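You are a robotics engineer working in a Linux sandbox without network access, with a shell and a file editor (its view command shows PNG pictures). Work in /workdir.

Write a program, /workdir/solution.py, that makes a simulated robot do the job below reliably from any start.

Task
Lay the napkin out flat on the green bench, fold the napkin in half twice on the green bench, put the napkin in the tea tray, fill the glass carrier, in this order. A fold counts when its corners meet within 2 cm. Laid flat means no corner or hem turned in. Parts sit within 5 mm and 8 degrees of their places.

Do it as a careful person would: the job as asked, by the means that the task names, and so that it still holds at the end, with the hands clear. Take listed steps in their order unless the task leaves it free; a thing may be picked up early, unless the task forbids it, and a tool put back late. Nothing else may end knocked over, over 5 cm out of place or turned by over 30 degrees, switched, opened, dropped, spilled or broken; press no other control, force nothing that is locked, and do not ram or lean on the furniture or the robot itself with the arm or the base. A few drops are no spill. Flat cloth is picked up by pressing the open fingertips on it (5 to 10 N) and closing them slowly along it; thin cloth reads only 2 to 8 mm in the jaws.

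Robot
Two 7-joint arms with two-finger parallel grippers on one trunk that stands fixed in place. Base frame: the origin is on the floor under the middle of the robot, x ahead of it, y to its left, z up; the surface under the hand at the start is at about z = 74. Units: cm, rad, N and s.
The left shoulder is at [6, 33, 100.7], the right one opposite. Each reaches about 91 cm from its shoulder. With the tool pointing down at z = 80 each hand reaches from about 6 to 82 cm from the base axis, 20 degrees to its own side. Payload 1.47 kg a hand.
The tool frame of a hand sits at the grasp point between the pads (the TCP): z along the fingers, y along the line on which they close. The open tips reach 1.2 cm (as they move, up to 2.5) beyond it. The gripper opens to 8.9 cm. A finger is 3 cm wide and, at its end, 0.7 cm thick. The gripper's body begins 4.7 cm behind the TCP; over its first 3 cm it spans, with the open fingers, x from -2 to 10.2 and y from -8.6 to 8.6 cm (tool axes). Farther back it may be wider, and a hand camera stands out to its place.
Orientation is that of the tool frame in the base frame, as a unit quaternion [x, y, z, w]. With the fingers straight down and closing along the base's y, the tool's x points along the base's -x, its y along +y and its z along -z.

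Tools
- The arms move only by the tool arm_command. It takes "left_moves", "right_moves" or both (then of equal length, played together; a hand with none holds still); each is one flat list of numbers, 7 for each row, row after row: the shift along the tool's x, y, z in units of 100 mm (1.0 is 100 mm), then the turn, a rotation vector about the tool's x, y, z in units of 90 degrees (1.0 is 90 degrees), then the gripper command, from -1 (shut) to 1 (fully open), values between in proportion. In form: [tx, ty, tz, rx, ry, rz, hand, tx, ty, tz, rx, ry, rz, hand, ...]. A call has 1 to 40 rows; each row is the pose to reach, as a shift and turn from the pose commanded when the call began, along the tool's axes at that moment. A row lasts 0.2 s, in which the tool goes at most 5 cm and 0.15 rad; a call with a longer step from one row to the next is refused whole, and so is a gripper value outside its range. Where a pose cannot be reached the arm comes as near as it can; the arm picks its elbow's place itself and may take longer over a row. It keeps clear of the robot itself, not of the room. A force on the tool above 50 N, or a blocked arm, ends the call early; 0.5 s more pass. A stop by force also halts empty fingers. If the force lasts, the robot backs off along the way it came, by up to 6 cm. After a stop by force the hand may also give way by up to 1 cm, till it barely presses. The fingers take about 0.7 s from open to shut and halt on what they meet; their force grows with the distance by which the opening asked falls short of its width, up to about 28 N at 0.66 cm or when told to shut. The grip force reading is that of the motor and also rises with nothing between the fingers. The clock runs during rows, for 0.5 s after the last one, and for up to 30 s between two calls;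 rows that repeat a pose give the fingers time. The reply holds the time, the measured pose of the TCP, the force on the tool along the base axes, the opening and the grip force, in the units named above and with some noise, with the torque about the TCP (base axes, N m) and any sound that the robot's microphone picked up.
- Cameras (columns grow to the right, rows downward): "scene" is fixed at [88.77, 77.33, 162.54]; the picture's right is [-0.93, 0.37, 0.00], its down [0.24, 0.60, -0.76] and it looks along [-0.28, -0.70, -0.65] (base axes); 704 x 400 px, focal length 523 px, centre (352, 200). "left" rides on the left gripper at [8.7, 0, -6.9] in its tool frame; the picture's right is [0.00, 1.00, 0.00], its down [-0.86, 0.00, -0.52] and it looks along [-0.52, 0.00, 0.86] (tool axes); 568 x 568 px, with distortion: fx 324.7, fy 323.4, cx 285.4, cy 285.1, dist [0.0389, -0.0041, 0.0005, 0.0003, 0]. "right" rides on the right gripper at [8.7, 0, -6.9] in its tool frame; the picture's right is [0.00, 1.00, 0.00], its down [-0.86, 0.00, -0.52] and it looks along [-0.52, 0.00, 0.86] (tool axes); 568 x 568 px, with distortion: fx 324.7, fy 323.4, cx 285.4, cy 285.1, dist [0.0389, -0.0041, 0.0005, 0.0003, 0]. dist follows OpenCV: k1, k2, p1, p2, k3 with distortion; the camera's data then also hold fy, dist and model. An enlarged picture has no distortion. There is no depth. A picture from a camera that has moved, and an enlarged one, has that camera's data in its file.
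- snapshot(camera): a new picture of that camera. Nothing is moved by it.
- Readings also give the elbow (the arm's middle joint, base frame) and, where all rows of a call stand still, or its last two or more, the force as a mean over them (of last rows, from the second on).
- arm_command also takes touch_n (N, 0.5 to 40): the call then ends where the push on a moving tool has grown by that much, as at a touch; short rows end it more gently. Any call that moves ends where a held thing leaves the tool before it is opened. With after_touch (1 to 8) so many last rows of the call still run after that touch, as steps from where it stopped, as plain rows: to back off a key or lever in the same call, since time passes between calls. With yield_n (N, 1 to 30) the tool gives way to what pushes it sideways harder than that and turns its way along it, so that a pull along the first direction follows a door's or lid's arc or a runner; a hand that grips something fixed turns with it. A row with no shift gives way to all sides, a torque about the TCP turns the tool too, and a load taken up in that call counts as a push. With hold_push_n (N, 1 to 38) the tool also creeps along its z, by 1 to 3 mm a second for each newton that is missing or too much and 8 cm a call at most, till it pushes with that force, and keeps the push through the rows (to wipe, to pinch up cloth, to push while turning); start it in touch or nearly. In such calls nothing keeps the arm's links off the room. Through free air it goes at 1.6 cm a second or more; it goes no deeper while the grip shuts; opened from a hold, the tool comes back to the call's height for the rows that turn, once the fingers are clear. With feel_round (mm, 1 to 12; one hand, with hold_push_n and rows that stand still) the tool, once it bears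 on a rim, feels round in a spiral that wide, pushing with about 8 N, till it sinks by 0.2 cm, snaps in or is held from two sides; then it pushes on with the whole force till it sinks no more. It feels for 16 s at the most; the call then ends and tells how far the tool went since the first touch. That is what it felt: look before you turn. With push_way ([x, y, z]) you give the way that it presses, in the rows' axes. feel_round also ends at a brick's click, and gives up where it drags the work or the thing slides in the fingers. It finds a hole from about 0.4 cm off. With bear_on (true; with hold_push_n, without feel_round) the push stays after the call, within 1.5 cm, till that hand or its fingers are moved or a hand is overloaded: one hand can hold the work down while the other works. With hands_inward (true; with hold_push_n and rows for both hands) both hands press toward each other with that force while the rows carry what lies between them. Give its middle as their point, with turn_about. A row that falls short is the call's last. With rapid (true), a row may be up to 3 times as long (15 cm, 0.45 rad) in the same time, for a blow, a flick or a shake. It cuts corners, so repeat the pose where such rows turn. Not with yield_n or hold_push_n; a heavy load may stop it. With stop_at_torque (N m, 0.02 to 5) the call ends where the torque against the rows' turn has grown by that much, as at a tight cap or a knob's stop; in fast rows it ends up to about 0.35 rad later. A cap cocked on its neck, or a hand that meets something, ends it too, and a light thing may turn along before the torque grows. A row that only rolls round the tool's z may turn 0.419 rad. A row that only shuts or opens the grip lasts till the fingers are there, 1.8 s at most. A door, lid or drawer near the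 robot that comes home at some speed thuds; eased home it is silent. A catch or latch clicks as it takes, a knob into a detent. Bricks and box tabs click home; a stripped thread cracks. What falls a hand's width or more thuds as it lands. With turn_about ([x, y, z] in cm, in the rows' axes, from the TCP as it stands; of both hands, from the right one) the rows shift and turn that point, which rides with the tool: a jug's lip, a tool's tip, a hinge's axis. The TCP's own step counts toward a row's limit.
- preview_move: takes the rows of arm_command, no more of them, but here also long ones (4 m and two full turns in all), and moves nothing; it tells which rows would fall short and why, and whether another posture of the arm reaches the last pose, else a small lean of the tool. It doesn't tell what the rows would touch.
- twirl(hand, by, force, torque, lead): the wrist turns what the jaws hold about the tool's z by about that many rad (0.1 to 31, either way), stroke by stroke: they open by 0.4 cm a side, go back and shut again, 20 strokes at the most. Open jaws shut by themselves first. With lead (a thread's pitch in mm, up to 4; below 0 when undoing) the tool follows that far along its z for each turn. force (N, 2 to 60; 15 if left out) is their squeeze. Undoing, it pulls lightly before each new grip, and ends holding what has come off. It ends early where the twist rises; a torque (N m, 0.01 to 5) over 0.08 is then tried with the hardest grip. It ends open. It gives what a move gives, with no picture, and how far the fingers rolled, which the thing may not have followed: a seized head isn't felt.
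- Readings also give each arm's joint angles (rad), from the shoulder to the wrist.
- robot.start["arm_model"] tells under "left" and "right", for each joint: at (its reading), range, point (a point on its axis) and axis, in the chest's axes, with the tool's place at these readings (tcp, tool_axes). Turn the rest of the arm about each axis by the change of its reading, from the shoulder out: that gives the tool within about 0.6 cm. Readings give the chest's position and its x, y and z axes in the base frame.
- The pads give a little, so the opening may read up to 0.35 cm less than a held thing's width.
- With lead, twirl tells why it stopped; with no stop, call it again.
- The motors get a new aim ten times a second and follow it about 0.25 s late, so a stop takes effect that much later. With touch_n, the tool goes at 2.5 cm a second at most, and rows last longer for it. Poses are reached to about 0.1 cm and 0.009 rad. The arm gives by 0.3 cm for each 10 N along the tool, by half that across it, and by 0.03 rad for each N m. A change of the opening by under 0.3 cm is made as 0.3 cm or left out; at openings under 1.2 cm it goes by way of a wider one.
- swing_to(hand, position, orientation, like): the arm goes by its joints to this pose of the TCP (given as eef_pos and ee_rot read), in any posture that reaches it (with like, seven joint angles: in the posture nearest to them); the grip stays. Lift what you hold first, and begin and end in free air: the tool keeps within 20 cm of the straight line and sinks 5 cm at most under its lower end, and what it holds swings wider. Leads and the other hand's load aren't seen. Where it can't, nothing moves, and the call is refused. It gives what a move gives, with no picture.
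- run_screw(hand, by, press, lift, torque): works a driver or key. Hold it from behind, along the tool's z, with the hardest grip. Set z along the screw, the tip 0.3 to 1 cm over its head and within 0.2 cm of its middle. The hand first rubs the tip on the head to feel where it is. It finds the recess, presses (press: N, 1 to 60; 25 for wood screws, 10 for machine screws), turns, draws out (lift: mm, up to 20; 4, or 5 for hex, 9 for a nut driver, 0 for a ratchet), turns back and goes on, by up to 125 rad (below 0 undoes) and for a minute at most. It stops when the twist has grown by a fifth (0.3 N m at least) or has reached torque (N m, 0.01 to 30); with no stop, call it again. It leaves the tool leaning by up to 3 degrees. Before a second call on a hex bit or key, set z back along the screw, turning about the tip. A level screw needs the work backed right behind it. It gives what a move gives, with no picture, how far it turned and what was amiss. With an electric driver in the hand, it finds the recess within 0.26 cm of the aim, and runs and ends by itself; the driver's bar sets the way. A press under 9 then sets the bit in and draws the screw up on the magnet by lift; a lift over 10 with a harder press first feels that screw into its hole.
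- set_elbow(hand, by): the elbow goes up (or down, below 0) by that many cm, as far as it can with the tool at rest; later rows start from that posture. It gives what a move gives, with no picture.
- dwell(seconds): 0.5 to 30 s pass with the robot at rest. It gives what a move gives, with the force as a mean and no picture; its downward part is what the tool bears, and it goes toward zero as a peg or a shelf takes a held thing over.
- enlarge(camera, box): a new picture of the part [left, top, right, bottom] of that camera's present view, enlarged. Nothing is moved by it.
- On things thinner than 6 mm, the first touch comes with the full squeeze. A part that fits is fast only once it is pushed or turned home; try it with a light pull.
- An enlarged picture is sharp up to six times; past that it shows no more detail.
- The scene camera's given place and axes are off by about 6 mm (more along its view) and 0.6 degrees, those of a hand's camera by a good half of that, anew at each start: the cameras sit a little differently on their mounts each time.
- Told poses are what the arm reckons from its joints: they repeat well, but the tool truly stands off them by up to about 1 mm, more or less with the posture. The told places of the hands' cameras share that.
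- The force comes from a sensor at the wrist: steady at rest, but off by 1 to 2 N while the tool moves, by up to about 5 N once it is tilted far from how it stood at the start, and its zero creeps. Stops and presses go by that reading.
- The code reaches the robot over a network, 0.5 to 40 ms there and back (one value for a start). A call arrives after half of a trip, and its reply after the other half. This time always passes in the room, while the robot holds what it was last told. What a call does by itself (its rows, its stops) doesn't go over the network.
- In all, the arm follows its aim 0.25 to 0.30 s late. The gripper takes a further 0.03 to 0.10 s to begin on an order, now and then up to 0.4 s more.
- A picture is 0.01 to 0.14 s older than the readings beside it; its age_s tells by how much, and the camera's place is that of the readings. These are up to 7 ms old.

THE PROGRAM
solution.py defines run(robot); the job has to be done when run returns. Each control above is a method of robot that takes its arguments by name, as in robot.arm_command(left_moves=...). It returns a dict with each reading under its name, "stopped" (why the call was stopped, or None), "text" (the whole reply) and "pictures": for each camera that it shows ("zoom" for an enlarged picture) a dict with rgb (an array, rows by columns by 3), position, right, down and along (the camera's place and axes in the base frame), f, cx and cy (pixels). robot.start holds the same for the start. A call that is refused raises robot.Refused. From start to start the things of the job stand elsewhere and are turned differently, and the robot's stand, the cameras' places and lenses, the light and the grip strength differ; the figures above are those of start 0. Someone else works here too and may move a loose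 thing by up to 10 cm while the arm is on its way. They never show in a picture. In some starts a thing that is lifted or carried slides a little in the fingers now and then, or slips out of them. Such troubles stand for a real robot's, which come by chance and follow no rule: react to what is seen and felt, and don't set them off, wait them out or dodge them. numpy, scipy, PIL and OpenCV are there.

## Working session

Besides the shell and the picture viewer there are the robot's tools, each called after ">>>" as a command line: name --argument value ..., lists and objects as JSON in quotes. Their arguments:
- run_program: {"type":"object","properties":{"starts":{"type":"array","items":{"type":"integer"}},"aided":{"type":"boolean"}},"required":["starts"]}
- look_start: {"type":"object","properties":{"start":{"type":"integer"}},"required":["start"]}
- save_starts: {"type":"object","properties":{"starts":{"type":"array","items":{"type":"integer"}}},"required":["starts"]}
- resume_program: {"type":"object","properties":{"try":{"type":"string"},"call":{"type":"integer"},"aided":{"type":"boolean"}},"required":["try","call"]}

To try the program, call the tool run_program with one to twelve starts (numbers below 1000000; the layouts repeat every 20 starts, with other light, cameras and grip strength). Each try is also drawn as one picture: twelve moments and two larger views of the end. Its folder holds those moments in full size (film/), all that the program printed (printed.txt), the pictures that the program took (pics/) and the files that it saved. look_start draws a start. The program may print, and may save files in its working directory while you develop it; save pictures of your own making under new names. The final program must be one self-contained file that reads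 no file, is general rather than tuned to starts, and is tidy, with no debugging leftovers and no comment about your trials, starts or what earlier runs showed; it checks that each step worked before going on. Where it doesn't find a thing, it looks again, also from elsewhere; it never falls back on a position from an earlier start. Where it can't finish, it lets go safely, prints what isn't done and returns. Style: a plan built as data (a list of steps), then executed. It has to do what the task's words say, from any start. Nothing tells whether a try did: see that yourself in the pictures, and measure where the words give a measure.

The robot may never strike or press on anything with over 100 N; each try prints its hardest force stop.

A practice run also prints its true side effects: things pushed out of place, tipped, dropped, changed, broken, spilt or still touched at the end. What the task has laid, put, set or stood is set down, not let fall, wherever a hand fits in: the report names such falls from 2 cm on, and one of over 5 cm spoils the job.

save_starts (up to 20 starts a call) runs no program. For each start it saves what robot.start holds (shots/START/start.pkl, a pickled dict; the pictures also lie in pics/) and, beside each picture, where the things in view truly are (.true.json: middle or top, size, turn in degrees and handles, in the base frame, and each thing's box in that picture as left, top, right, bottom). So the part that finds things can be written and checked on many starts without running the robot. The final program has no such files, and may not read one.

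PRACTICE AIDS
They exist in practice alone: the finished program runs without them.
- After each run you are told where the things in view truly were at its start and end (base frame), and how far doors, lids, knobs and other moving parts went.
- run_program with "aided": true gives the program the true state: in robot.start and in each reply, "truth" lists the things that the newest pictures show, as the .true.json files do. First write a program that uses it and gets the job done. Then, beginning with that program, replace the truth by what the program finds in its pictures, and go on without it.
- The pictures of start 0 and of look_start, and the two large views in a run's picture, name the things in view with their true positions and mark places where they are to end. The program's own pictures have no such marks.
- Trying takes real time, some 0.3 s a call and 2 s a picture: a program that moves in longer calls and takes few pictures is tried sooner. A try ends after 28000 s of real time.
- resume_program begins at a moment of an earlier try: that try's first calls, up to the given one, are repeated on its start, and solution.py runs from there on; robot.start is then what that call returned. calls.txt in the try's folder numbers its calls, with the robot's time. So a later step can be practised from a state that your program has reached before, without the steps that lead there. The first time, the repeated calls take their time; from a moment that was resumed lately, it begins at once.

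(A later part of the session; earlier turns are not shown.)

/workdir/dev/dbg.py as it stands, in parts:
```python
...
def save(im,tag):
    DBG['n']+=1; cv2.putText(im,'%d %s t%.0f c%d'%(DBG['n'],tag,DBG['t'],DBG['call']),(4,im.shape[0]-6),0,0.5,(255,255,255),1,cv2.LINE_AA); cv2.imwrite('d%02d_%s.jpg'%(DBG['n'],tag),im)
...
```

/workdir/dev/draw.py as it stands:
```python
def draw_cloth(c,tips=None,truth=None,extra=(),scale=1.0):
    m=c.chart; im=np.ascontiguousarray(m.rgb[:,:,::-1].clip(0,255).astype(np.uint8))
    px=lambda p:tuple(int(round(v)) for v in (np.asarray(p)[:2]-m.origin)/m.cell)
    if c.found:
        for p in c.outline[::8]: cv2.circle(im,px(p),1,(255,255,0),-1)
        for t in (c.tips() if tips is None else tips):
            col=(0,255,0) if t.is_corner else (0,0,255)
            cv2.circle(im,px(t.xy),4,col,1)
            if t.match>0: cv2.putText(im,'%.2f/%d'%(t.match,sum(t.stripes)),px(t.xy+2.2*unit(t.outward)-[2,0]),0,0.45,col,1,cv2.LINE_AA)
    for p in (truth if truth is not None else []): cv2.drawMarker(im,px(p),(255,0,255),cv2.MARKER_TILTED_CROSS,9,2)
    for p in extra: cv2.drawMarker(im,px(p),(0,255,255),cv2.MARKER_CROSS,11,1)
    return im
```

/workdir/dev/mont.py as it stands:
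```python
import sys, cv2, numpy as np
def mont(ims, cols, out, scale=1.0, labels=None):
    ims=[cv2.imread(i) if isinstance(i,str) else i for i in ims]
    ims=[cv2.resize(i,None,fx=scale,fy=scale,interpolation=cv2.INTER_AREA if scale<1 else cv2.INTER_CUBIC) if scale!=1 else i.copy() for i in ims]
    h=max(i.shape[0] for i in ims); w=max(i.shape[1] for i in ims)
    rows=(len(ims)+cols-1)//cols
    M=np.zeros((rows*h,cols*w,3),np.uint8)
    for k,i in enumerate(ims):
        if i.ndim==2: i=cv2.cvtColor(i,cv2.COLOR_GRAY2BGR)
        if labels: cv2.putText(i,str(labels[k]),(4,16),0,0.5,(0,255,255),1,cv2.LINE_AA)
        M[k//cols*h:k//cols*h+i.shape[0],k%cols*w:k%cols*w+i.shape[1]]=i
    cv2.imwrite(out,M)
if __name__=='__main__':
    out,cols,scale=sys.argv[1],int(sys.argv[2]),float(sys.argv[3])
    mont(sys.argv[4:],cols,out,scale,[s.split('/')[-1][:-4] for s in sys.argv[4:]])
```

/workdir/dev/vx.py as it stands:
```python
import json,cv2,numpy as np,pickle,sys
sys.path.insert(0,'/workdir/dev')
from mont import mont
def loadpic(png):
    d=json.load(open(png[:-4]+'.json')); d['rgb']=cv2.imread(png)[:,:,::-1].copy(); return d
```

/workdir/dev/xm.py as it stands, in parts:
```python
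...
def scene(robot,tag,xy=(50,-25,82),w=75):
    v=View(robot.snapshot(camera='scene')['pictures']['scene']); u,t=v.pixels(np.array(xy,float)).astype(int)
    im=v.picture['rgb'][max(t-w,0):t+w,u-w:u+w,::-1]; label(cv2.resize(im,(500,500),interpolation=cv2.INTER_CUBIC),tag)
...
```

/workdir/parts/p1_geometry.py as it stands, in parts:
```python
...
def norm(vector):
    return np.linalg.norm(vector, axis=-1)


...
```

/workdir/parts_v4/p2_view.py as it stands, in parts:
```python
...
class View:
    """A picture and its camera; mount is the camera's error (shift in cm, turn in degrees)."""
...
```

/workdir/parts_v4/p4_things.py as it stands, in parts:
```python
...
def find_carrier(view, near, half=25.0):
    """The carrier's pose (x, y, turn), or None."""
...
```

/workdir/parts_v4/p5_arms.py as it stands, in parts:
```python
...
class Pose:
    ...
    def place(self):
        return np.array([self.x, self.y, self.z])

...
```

```bash
cd /workdir && sed -n 12,32p runs/025_start15/moves.txt | cut -c1-260; sed -n 14,32p runs/025_start15/calls.txt | cut -c1-120; grep -c . runs/025_start15/log.txt; grep stock runs/025_start15/log.txt | cut -c1-330 | head -5; ls runs/025_start10/pics | head -50
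```

```text
19 29.7 real 70 l [ 31.   20.4  81.5 207.3  -0.1   0.2] w5.45 F[-0.4, 0.9, 2.9] J[ 51 -23 -28 165 -18  36  67] 
20 31.6 real 73 l [ 31.   20.5  96.8 207.3  -0.1   0.3] w5.48 F[0.1, 0.2, -1.0] J[ 51 -42 -20 150 -14  71  68] 
21 34.5 real 78 r [ 49.1  -5.4 110.1  72.6  -5.3 -15.3] w8.88 F[0.0, -0.4, -0.5] J[ 51  22 -19  66  -3 106 139] 
22 37.3 real 85 l [ 50.   11.6  95.  204.3  14.6   6.4] w5.48 F[0.0, 0.1, -0.8] J[ 55  -1 -24 125 -18  49  66] r [ 38.1 -53.4 101.8  70.5   0.2   0.1] w8.88 F[-0.2, -0.1, -0.2] J[ 32 -34 -52 126 -27  78 101] 
24 38.5 real 90 l [ 60.8  15.6  96.9 204.5  -0.1  -0.1] w5.48 F[0.3, -0.5, -1.0] J[ 40  22 -28  90  11  70  35] 
25 39.9 real 93 l [ 60.8  15.9  95.7 204.7  -0.    0.1] w5.48 F[0.3, 0.4, 0.2] J[ 40  23 -27  92  11  69  35] stopped in row 2 (left hand): the force on the tool changed by as much as was asked; the commanded pose now lies on the row's line, as far along as th
26 40.8 real 96 l [ 60.9  15.9  96.8 204.7  -0.1   0.1] w5.48 F[0.1, 0.2, -0.8] J[ 40  23 -27  90  11  70  35] 
27 43.0 real 101 l [ 31.   20.4  97.  207.2   0.    0. ] w5.45 F[0.0, 0.4, -0.6] J[ 45 -40 -16 150 -11  70  64] 
28 49.5 real 114 l [ 31.   20.5  83.2 207.7   0.4  -0. ] w5.45 F[0.0, 0.3, 0.9] J[ 44 -26 -20 165 -13  40  64] stopped in row 16 (left hand): the force on the tool changed by as much as was asked; the commanded pose now lies on the row's line, as far along as 
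29 51.6 real 118 l [ 31.   20.5  83.2 207.7  -0.1   0.1] w6.37 F[0.0, 0.3, 0.0] J[ 44 -25 -20 165 -13  40  64] 
30 53.4 real 120 l [ 30.9  20.6  96.8 207.7   0.1  -0.1] w6.37 F[0.0, 0.4, 0.1] J[ 44 -41 -15 151 -10  70  64] 
31 56.0 real 125 l [ 49.   17.  100.5  63.1 -10.2  -9.8] w8.61 F[0.0, 0.2, 0.1] J[  82    6  -70  107   18   80 -110] 
32 56.7 real 128 l [ 51.2  16.9 101.   44.9 -11.1 -11.7] w8.88 F[0.3, -0.1, 0.0] J[  71   14  -65  100   26   85 -135] 
34 59.0 real 131 l [ 51.2  16.9 101.   44.6 -11.  -11.5] w8.88 F[0.0, 0.0, 0.1] J[   5    7    9  101   13   80 -125] 
35 61.3 real 133 l [ 50.1  15.4  89.  150.4  13.6  -8. ] w8.88 F[0.4, 0.2, 0.4] J[  7  -2  14 138   6  28 -13] 
37 62.1 real 135 l [ 50.1  15.4  94.  150.4  14.   -8. ] w8.88 F[-0.2, 0.3, 0.2] J[  7  -7  14 135   7  37 -14] 
38 63.9 real 137 l [ 45.5   5.9 101.  260.1   2.8  15.4] w8.88 F[0.1, 0.1, -0.1] J[ 13   8  30 101 -17  81 127] 
40 66.7 real 141 r [ 38.1 -53.3 101.9  70.4   0.3   0. ] w8.88 F[-0.1, -0.1, -0.2] J[-32 -19   0 128   0  71  77] 
41 67.7 real 144 r [ 49.1 -41.5 106.9  69.9  -5.5 -14.9] w8.88 F[0.2, -0.8, -0.1] J[-24  -5  20 106 -14  83 108] 
43 69.5 real 148 r [ 40.4 -32.4  95.  180.2  16.1   0.1] w8.88 F[0.0, 0.2, 0.4] J[  0 -36   1 157   0  43   1] 
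45 71.4 real 153 l [ 38.   18.5 102.1 259.7  -0.2   0. ] w8.88 F[0.1, 0.1, 0.1] J[  5 -26  17 132   7  73  97] r [ 47.1 -17.9 109.9 269.9  -0.2  15.8] w8.88 F[-0.3, 0.5, -0.3] J[ 27 -12 -14 109  13  79 -78] 
14 14.3 s snapshot
15 20.3 s arm_command
16 20.3 s snapshot
17 21.6 s arm_command
18 28.4 s arm_command
19 29.7 s arm_command
20 31.6 s arm_command
21 34.5 s swing_to
22 37.3 s arm_command
23 37.3 s snapshot
24 38.5 s arm_command
25 39.9 s arm_command
26 40.8 s arm_command
27 43.0 s arm_command
28 49.5 s arm_command
29 51.6 s arm_command
30 53.4 s arm_command
31 56.0 s arm_command
32 56.7 s arm_command
88
14 stock {left: [-0.19, -0.16, -0.3, -0.02, -0.02, 0.22], right: [-0.17, 0.08, 0.07, 0.08, 0.04, -0.29]} rms 0.01 [44.89 -46.68 -10.42] [55.87 14.33 -29.07] [[31.09, 20.37], [41.63, 9.73], [40.5, 18.38], [31.67, 7.5]] 24.46
71 stock {left: [-0.13, -0.32, -0.16, 0.3, 0.06, 0.09], right: [-0.1, 0.11, 0.02, 0.08, -0.01, -0.01]} rms 0.01 [44.98 -46.73 -10.03] [57.69 14.49 -26.15] [[41.65, 9.74], [40.53, 18.33]] 24.41
77 stock {left: [-0.12, -0.35, -0.24, 0.36, 0.15, -0.31], right: [-0.1, 0.11, 0.02, 0.08, -0.01, -0.01]} rms 0.02 [44.98 -46.73 -10.03] [57.71 14.42 -26.59] [[41.62, 9.78], [40.53, 18.44], [31.66, 7.67]] 23.64
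83 stock {left: [-0.26, -0.32, -0.32, 0.35, -0.17, -0.05], right: [-0.1, 0.11, 0.02, 0.08, -0.01, -0.01]} rms 0.02 [44.98 -46.73 -10.03] [57.71 14.49 -26.29] [[41.62, 9.76], [40.48, 18.44], [31.67, 7.59]] 23.64
89 stock {left: [-0.23, -0.33, -0.32, 0.37, -0.13, -0.01], right: [-0.1, 0.11, 0.02, 0.08, -0.01, -0.01]} rms 0.03 [44.98 -46.73 -10.03] [57.71 14.5 -26.26] [[41.64, 9.77], [40.5, 18.42], [31.69, 7.59]] 23.64
000_left.json
000_left.png
000_right.json
000_right.png
000_scene.json
000_scene.png
003_left.json
003_left.png
006_left.json
006_left.png
009_left.json
009_left.png
011_right.json
011_right.png
014_right.json
014_right.png
016_right.json
016_right.png
021_left.json
021_left.png
025_left.json
025_left.png
029_left.json
029_left.png
032_right.json
032_right.png
035_right.json
035_right.png
037_right.json
037_right.png
040_left.json
040_left.png
048_left.json
048_left.png
056_left.json
056_left.png
063_left.json
063_left.png
073_left.json
073_left.png
080_left.json
080_left.png
088_left.json
088_left.png
096_left.json
096_left.png
104_left.json
104_left.png
107_left.json
107_left.png
```

```bash
cd /workdir && python3 - <<'E'
from PIL import Image
import glob
a=[Image.open(f) for f in ['runs/025_start15/pics/023_left.png','runs/025_start15/pics/033_left.png' if glob.glob('runs/025_start15/pics/033_left.png') else sorted(glob.glob('runs/025_start15/pics/*left.png'))[6],'runs/025_start10/pics/'+sorted(f.split('/')[-1] for f in glob.glob('runs/025_start10/pics/*left.png'))[13]]]
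im=Image.new('RGB',(568*3,568))
for i,x in enumerate(a): im.paste(x,(568*i,0))
im.save('viz/a.jpg',quality=88)
E
ls runs/025_start15/pics | grep png | head -14; grep -n snapshot runs/025_start10/calls.txt | head -22
```

```text
000_left.png
000_right.png
000_scene.png
002_left.png
004_left.png
008_left.png
011_right.png
014_right.png
016_right.png
019_left.png
028_left.png
041_left.png
045_left.png
048_left.png
3:3 4.6 s snapshot
5:5 7.0 s snapshot
8:8 9.6 s snapshot
10:10 11.4 s snapshot
12:12 13.2 s snapshot
14:14 15.0 s snapshot
18:18 24.9 s snapshot
21:21 29.3 s snapshot
24:24 32.1 s snapshot
27:27 36.0 s snapshot
29:29 37.8 s snapshot
31:31 39.4 s snapshot
33:33 45.5 s snapshot
39:39 58.1 s snapshot
45:45 71.8 s snapshot
51:51 84.4 s snapshot
58:58 99.7 s snapshot
64:64 112.2 s snapshot
70:70 126.8 s snapshot
76:76 139.3 s snapshot
83:83 154.6 s snapshot
85:85 157.0 s snapshotTraceback (most recent call last):
  File "<stdin>", line 3, in <module>
    fp = builtins.open(filename, "rb")
FileNotFoundError: [Errno 2] No such file or directory: 'runs/025_start15/pics/023_left.png'
```

View /workdir/viz/a.jpg

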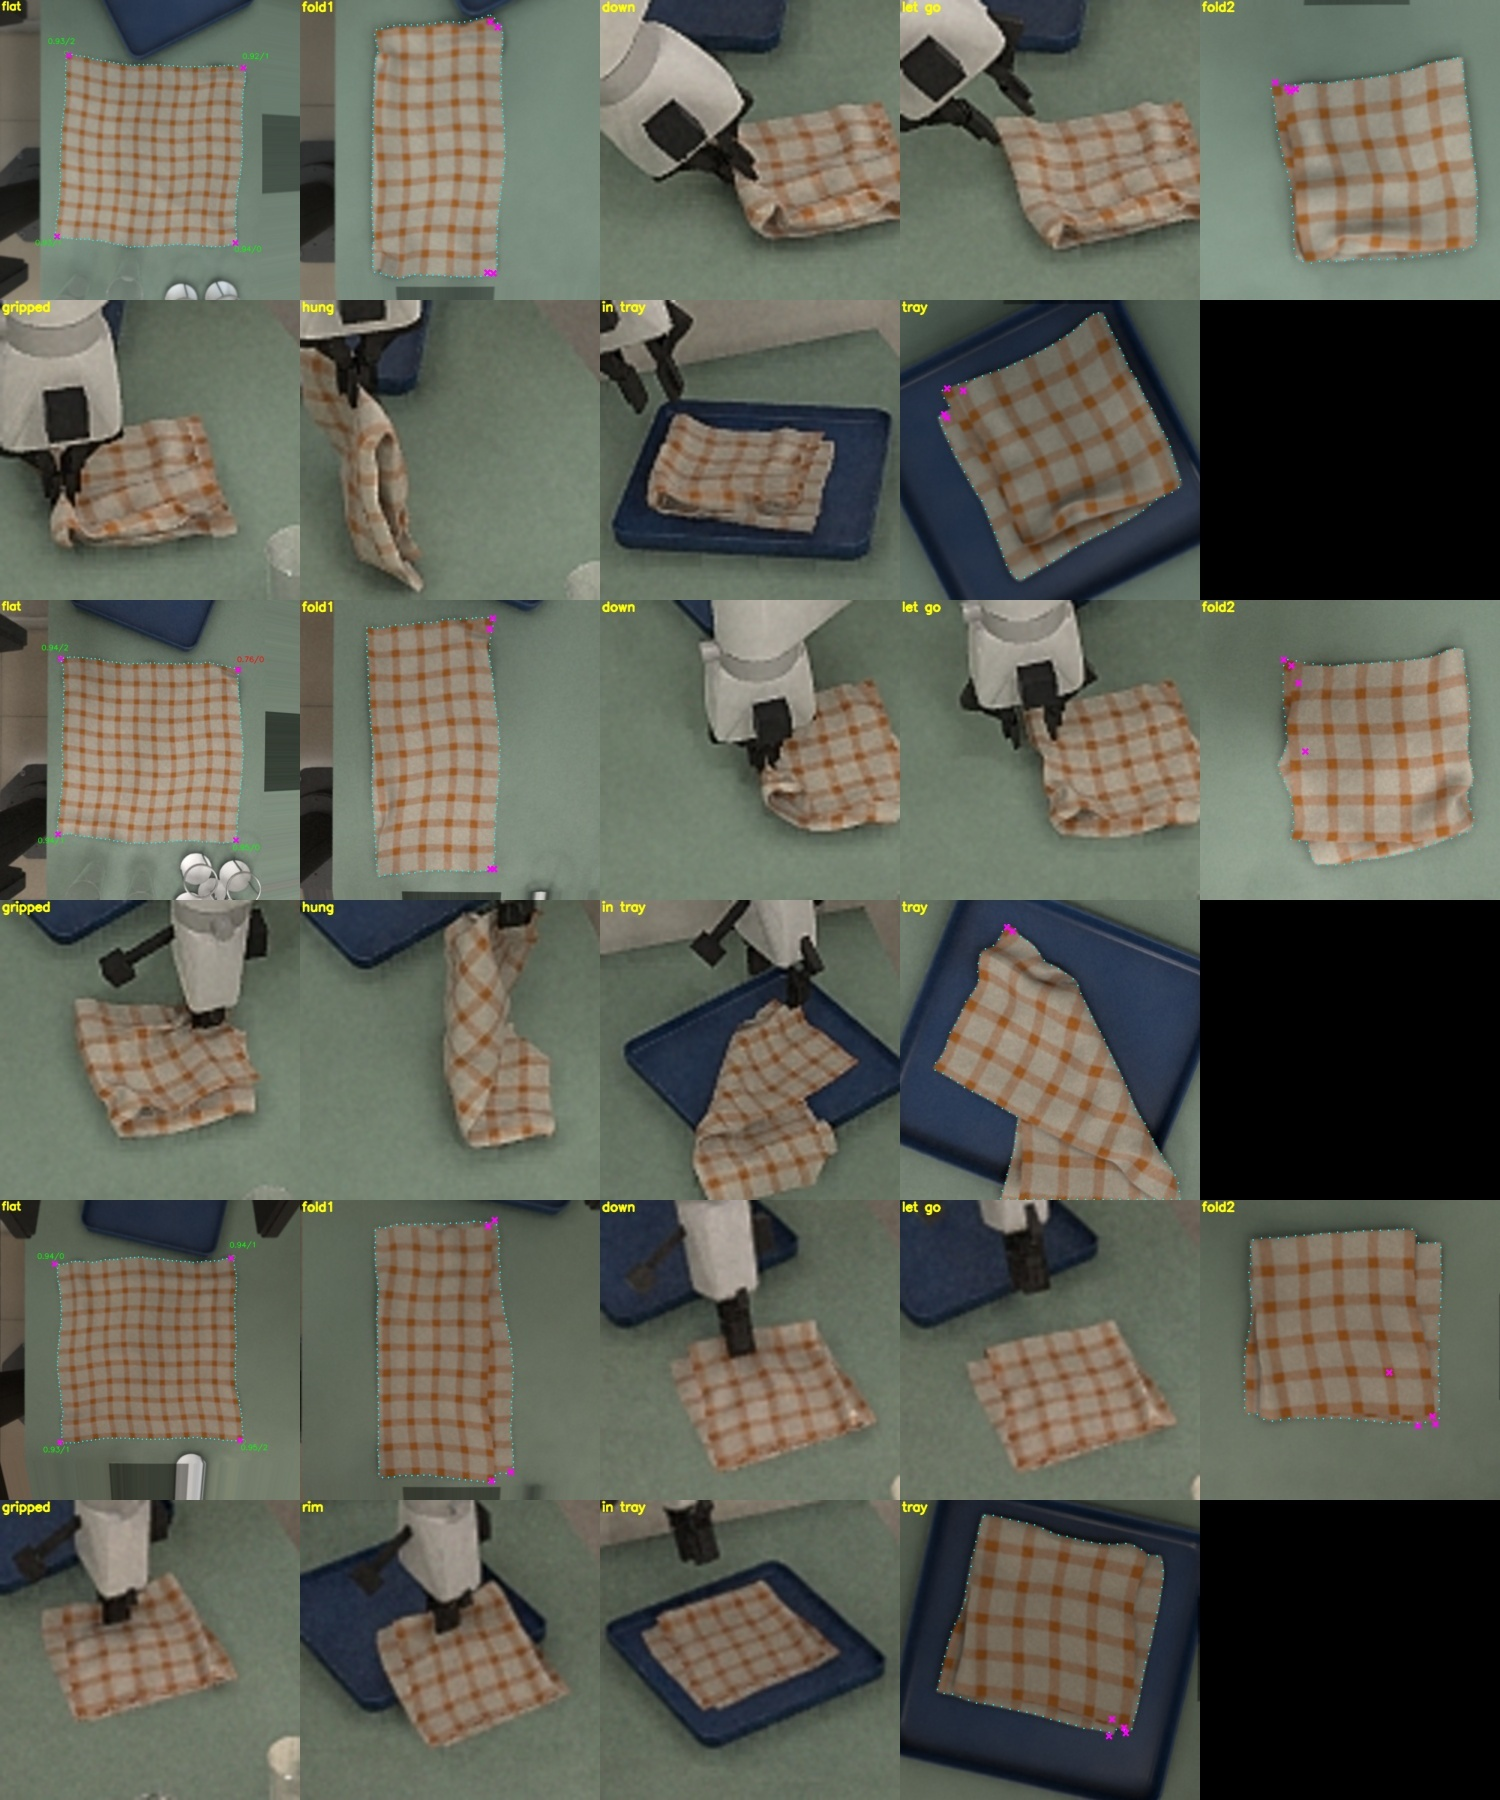

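```bash
cd /workdir && ls runs/025_start10/pics | grep left.png | tr '\n' ' '; python3 - <<'E'
from PIL import Image
import glob
L=sorted(glob.glob('runs/025_start10/pics/*left.png'))
a=[Image.open(f) for f in ['runs/025_start15/pics/028_left.png',L[12],L[14]]]
im=Image.new('RGB',(568*3,568))
for i,x in enumerate(a): im.paste(x,(568*i,0))
im.save('viz/a.jpg',quality=88)
E
```

```text
000_left.png 003_left.png 006_left.png 009_left.png 021_left.png 025_left.png 029_left.png 040_left.png 048_left.png 056_left.png 063_left.png 073_left.png 080_left.png 088_left.png 096_left.png 104_left.png 107_left.png 110_left.png 122_left.png 129_left.png 137_left.png 141_left.png 144_left.png 154_left.png 161_left.png 169_left.png 171_left.png 174_left.png 185_left.png 192_left.png 200_left.png 203_left.png 206_left.png 216_left.png 223_left.png 230_left.png 
```

View /workdir/viz/a.jpg

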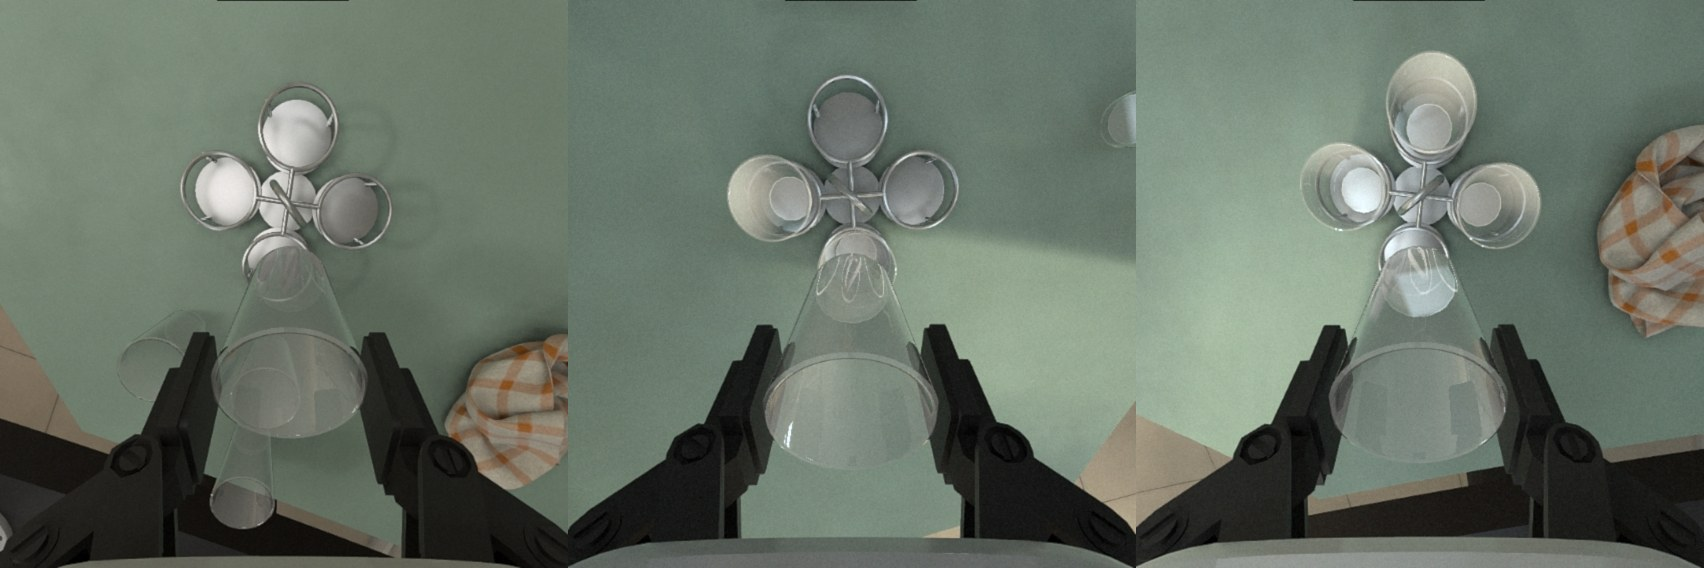

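```bash
cd /workdir && cat dev/load.py | head -40; cat dev/mock.py; python3 - <<'E'
import json,glob
t=json.load(open(sorted(glob.glob('shots/0/pics/*scene.true.json'))[0]))
for x in (t if isinstance(t,list) else t.get('things',t)): print(x)
from PIL import Image
im=Image.open('start0/pics/000_scene.png'); print(im.size)
E
```

```text
import sys,glob,time; sys.path.insert(0,'/workdir/dev')
from vx import *
for f in sorted(glob.glob('/workdir/parts/p[1-4]*.py'))+['/workdir/dev/draw.py']: exec(compile(open(f).read(),f,'exec'))
np.set_printoptions(precision=2,suppress=True,linewidth=200)
exec(open('/workdir/solution.py').read())
import pickle,sys,json,glob,copy
sys.path.insert(0,'/workdir/dev'); from vx import loadpic
os.chdir('/workdir/viz')
QUIET=[False]
_tr=trace
def trace(*a):
    if not QUIET[0]: print(*a)
def save(im,tag): pass
def trace_move(arms,goal):
    for h,p in goal.items():
        if not within_reach(h,p): print('      (out of model reach)',h,p.numbers)
    g=gap_between({h:arms.pose(h) for h in HANDS})
    if g<2: print('      (gap)',g,[arms.pose(h).numbers for h in HANDS])
class Mock:
    class Refused(Exception): pass
    def __init__(s,n=4):
        s.start=pickle.load(open(f'/workdir/shots/{n}/start.pkl','rb')); s.r={k:v for k,v in s.start.items() if k!='pictures'}; s.r['text']=''; s.r['stopped']=None; s.pic=None; s.t=0; s.thick=0.2
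    def set(s,h,place,axes):
        s.r=copy.deepcopy(s.r); s.r[h+'_eef_pos']=list(place); s.r[h+'_ee_rot']=list(Rotation.from_matrix(axes).as_quat())
        lean=axes[:2,2]/np.sinc(np.arccos(np.clip(-axes[2,2],-1,1))/np.pi)*180/np.pi
        yaw=-heading((Pose(0,0,0,0,*lean).axes.T@axes)[:2,0]); sg=1 if h=='left' else -1
        s.r[h+'_joint angles']=[0,0,0,2,0,1,sg*np.radians(wrap(yaw-bearing(h,np.array(place[:2]))-180))]
    def arm_command(s,**kw):
        for h in HANDS:
            if h+'_moves' in kw:
                rows=np.reshape(kw[h+'_moves'],(-1,7)); row=rows[3 if 'touch_n' in kw and len(rows)>3 else -1]; ax=Rotation.from_quat(s.r[h+'_ee_rot']).as_matrix()
                d=np.diff(np.vstack([np.zeros(7),rows]),axis=0); lim=3 if kw.get('rapid') else 1
                if norm(d[:,:3]).max()>0.5*lim or norm(d[:,3:6]).max()*np.pi/2>0.15*lim: print('      (too long a row)',norm(d[:,:3]).max(),norm(d[:,3:6]).max()*np.pi/2)
                s.set(h,np.array(s.r[h+'_eef_pos'])+10*ax@row[:3],ax@Rotation.from_rotvec(row[3:6]*np.pi/2).as_matrix())
                s.r[h+'_gripper_width']=max((row[6]+1)/2*OPEN,s.thick); n=len(rows)
        s.t+=0.2*n+0.5; s.r['time_s']=s.t
        return s.r
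    def swing_to(s,hand,position,orientation,like): s.set(hand,position,Rotation.from_quat(orientation).as_matrix()); return s.r
    def dwell(s,seconds): return s.r
    def snapshot(s,camera): return {'pictures':{camera:s.pic}}
def setup(n):
    r=Mock(n); arms=Arms(r); b=Bench(arms); T=json.load(open(glob.glob(f'/workdir/shots/{n}/pics/*scene.true.json')[0]))['things']
    for t in T:
        if t['name']=='tea tray' and 'centre' in t: b.tray=np.array([*t['centre'][:2],wrap(t['yaw'],90)])
        if t['name']=='glass carrier': b.carrier=np.array([*t['centre'][:2],wrap(t['yaw'],90)])
        if t['name']=='chai glass': b.glasses.append(np.array(t['centre'][:2]))
        if t['name']=='napkin': b.napkin=np.array(t['centre'][:2]); b.front=b.napkin[0]-21.7
    return r,arms,b
{'name': 'napkin', 'centre': [52.0, -20.0, 76.1], 'corners': [[42.8, -17.8, 75.0], [42.5, -25.2, 74.6], [60.3, -23.7, 74.8], [58.7, -15.9, 78.0]], 'top_z': 81.2, 'own_corners': [[53.4, -18.5, 74.1], [42.5, -25.2, 74.6], [46.4, -17.5, 75.2], [53.2, -22.6, 78.9]], 'lies_open': 0.17, 'box': [308, 173, 379, 211]}
{'name': 'green bench', 'top': [69.8, -19.8, 74.0], 'size': [119.0, 79.0], 'yaw': -90.0}
{'name': 'tea tray', 'top': [52.7, -52.9, 74.4], 'size': [24.4, 24.4], 'yaw': -117.0}
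{'name': 'glass carrier', 'centre': [59.7, 10.3, 80.7], 'size': [13.3, 13.3, 13.3], 'yaw': -94.0, 'tilt': 0, 'foot_top_z': [74.0, 87.3], 'box': [324, 245, 397, 320]}
{'name': 'chai glass', 'centre': [37.0, 4.2, 78.0], 'size': [5.5, 5.4, 8.0], 'yaw': -87.0, 'tilt': 0, 'foot_top_z': [74.0, 82.0], 'box': [431, 211, 455, 250]}
{'name': 'chai glass', 'centre': [38.1, 15.0, 78.0], 'size': [5.5, 5.4, 8.0], 'yaw': -108.0, 'tilt': 0, 'foot_top_z': [74.0, 82.0], 'box': [450, 244, 477, 284]}
{'name': 'chai glass', 'centre': [46.2, 1.4, 78.0], 'size': [5.5, 5.4, 8.0], 'yaw': -57.0, 'tilt': 0, 'foot_top_z': [74.0, 82.0], 'box': [388, 213, 413, 252]}
{'name': 'chai glass', 'centre': [46.2, 10.1, 78.0], 'size': [5.5, 5.4, 8.0], 'yaw': -86.0, 'tilt': 0, 'foot_top_z': [74.0, 82.0], 'box': [406, 238, 432, 279]}
{'name': 'tea tray', 'centre': [52.7, -52.9, 75.1], 'size': [25.0, 25.0, 2.2], 'yaw': -117.0, 'tilt': 0, 'foot_top_z': [74.0, 76.2], 'box': [253, 104, 347, 158]}
(704, 400)
```

View /workdir/runs/025_start12/film.png

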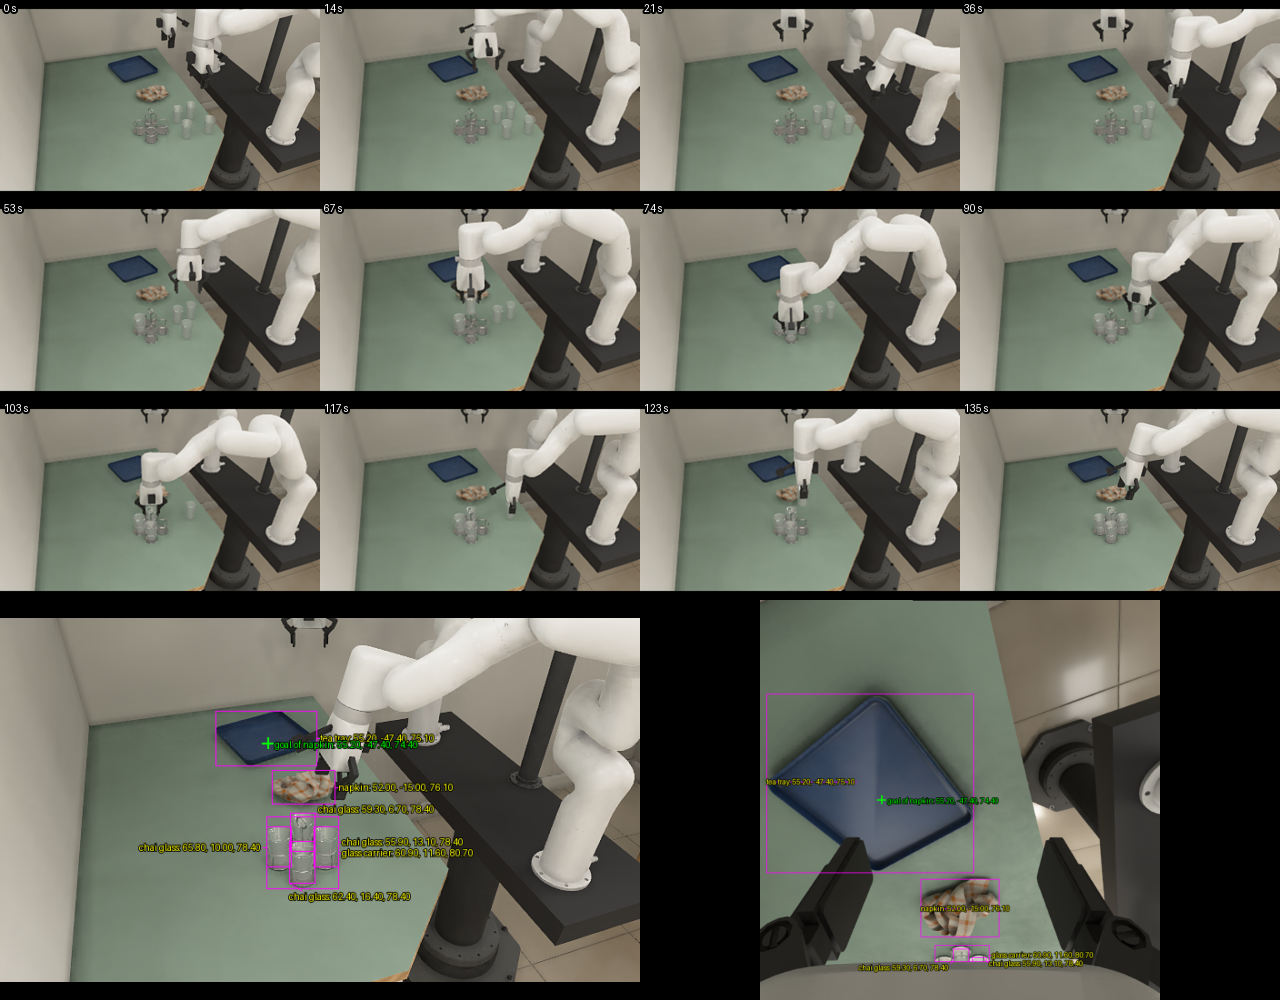

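```bash
cd /workdir && cat dev/vx.py | head -30; cat > dev/t6.py <<'E'
exec(open('/workdir/dev/load.py').read())
import json,re
T={0:(59.8,10.3,-4),4:(56.3,4.7,-33.5),10:(55.5,5.2,26),12:(60.9,11.6,28),17:(53.5,11.9,-2),19:(54.7,-3.2,12)}
ims=[]
for s,t in T.items():
    for f in sorted(glob.glob(f'/workdir/runs/025_start{s}/pics/*[lt].png'))[(9 if s!=10 else 14):][:12]:
        if 'scene' in f: continue
        p=loadpic(f); v=View(p); d=norm(v.place[:2]-t[:2])
        if d>6: continue
        find_carrier.last=None; c=find_carrier(v,np.array(t[:2]),20); L=find_carrier.last
        print(s,f[-13:],'d %.0f'%d,None if c is None else c-t, L and (len(L[1]),round(L[2],2),round(L[3],2)))
        if L:
            im=np.ascontiguousarray(L[0].rgb.clip(0,255).astype(np.uint8)); ij=((L[1]-L[0].origin)/L[0].cell).astype(int); im[ij[:,1],ij[:,0]]=(255,0,255); ims.append(cv2.resize(im[40:-40,40:-40],(280,280)))
ims=ims[:24]; ims+=[ims[0]*0]*(-len(ims)%6)
cv2.imwrite('/workdir/viz/a.jpg',np.vstack([np.hstack(ims[i:i+6]) for i in range(0,len(ims),6)])[:,:,::-1])
E
python3 dev/t6.py; python3 - <<'E'
from PIL import Image
a=Image.open('/workdir/start0/pics/000_scene.png')
import glob
a=Image.open(sorted(glob.glob('/workdir/shots/0/pics/*scene.png'))[0]).crop((310,235,410,330)).resize((700,665),Image.LANCZOS); a.save('/workdir/viz/b.png')
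E
```

```text
import json,cv2,numpy as np,pickle,sys
sys.path.insert(0,'/workdir/dev')
from mont import mont
def loadpic(png):
    d=json.load(open(png[:-4]+'.json')); d['rgb']=cv2.imread(png)[:,:,::-1].copy(); return d
0 /030_left.png d 0 [-0.18  0.31  1.03] (3591, np.float64(0.86), np.float32(0.39))
0 /045_left.png d 0 [0.41 0.17 0.98] (3357, np.float64(0.79), np.float32(0.39))
0 /063_left.png d 4 [-0.33 -0.21  1.09] (3086, np.float64(0.75), np.float32(0.38))
0 /079_left.png d 0 [ 0.31 -0.19  0.52] (2982, np.float64(0.7), np.float32(0.33))
0 /086_left.png d 0 [0.25 0.27 0.35] (2987, np.float64(0.63), np.float32(0.39))
4 /027_left.png d 0 [-0.08  0.12 -0.64] (3784, np.float64(0.82), np.float32(0.25))
4 /044_left.png d 1 [-0.08 -0.27 -0.77] (3275, np.float64(0.8), np.float32(0.32))
4 /062_left.png d 0 [-0.45  0.2  -0.93] (3097, np.float64(0.8), np.float32(0.33))
4 /078_left.png d 2 [-0.4  -0.43 -1.08] (3201, np.float64(0.66), np.float32(0.28))
4 /087_left.png d 0 None (3482, np.float64(0.55), np.float32(0.38))
10 /048_left.png d 0 [-0.2   0.25  0.42] (3314, np.float64(0.85), np.float32(0.35))
10 /063_left.png d 0 [-0.19  0.01  0.21] (3418, np.float64(0.69), np.float32(0.33))
10 /080_left.png d 0 [-0.    0.02  0.42] (3538, np.float64(0.67), np.float32(0.34))
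10 /096_left.png d 0 None (3177, np.float64(0.49), np.float32(0.3))
10 /107_left.png d 4 [ 0.02  0.06 -0.5 ] (4142, np.float64(0.61), np.float32(0.35))
12 /028_left.png d 0 [-0.4   0.25 -0.05] (3157, np.float64(0.88), np.float32(0.4))
12 /043_left.png d 0 [-0.38 -0.36 -0.22] (3407, np.float64(0.75), np.float32(0.37))
12 /060_left.png d 0 [ 0.23  0.29 -0.19] (3213, np.float64(0.71), np.float32(0.38))
12 /076_left.png d 0 [-0.37  0.22 -0.15] (3088, np.float64(0.61), np.float32(0.36))
12 /084_left.png d 0 [-0.44  0.14 -0.12] (3228, np.float64(0.64), np.float32(0.4))
17 /027_left.png d 0 [ 0.07 -0.07 -0.68] (3560, np.float64(0.84), np.float32(0.39))
17 /044_left.png d 0 [-0.02  0.11 -0.85] (3454, np.float64(0.82), np.float32(0.39))
17 /061_left.png d 0 [ 0.29  0.1  -0.62] (3068, np.float64(0.86), np.float32(0.35))
17 /077_left.png d 0 [ 0.13  0.22 -0.53] (3064, np.float64(0.76), np.float32(0.36))
17 /085_left.png d 0 [ 0.09 -0.12 -0.61] (3155, np.float64(0.69), np.float32(0.4))
19 030_right.png d 0 [ 0.37  0.09 -0.09] (3977, np.float64(0.79), np.float32(0.39))
19 /045_left.png d 0 [-0.07 -0.25 -0.12] (3251, np.float64(0.82), np.float32(0.38))
19 067_right.png d 2 [-0.01 -0.34 -0.16] (3559, np.float64(0.77), np.float32(0.4))
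19 /082_left.png d 0 [-0.23 -0.23  0.19] (3131, np.float64(0.7), np.float32(0.38))
19 /089_left.png d 0 [-0.22 -0.26  0.13] (3013, np.float64(0.78), np.float32(0.4))
```

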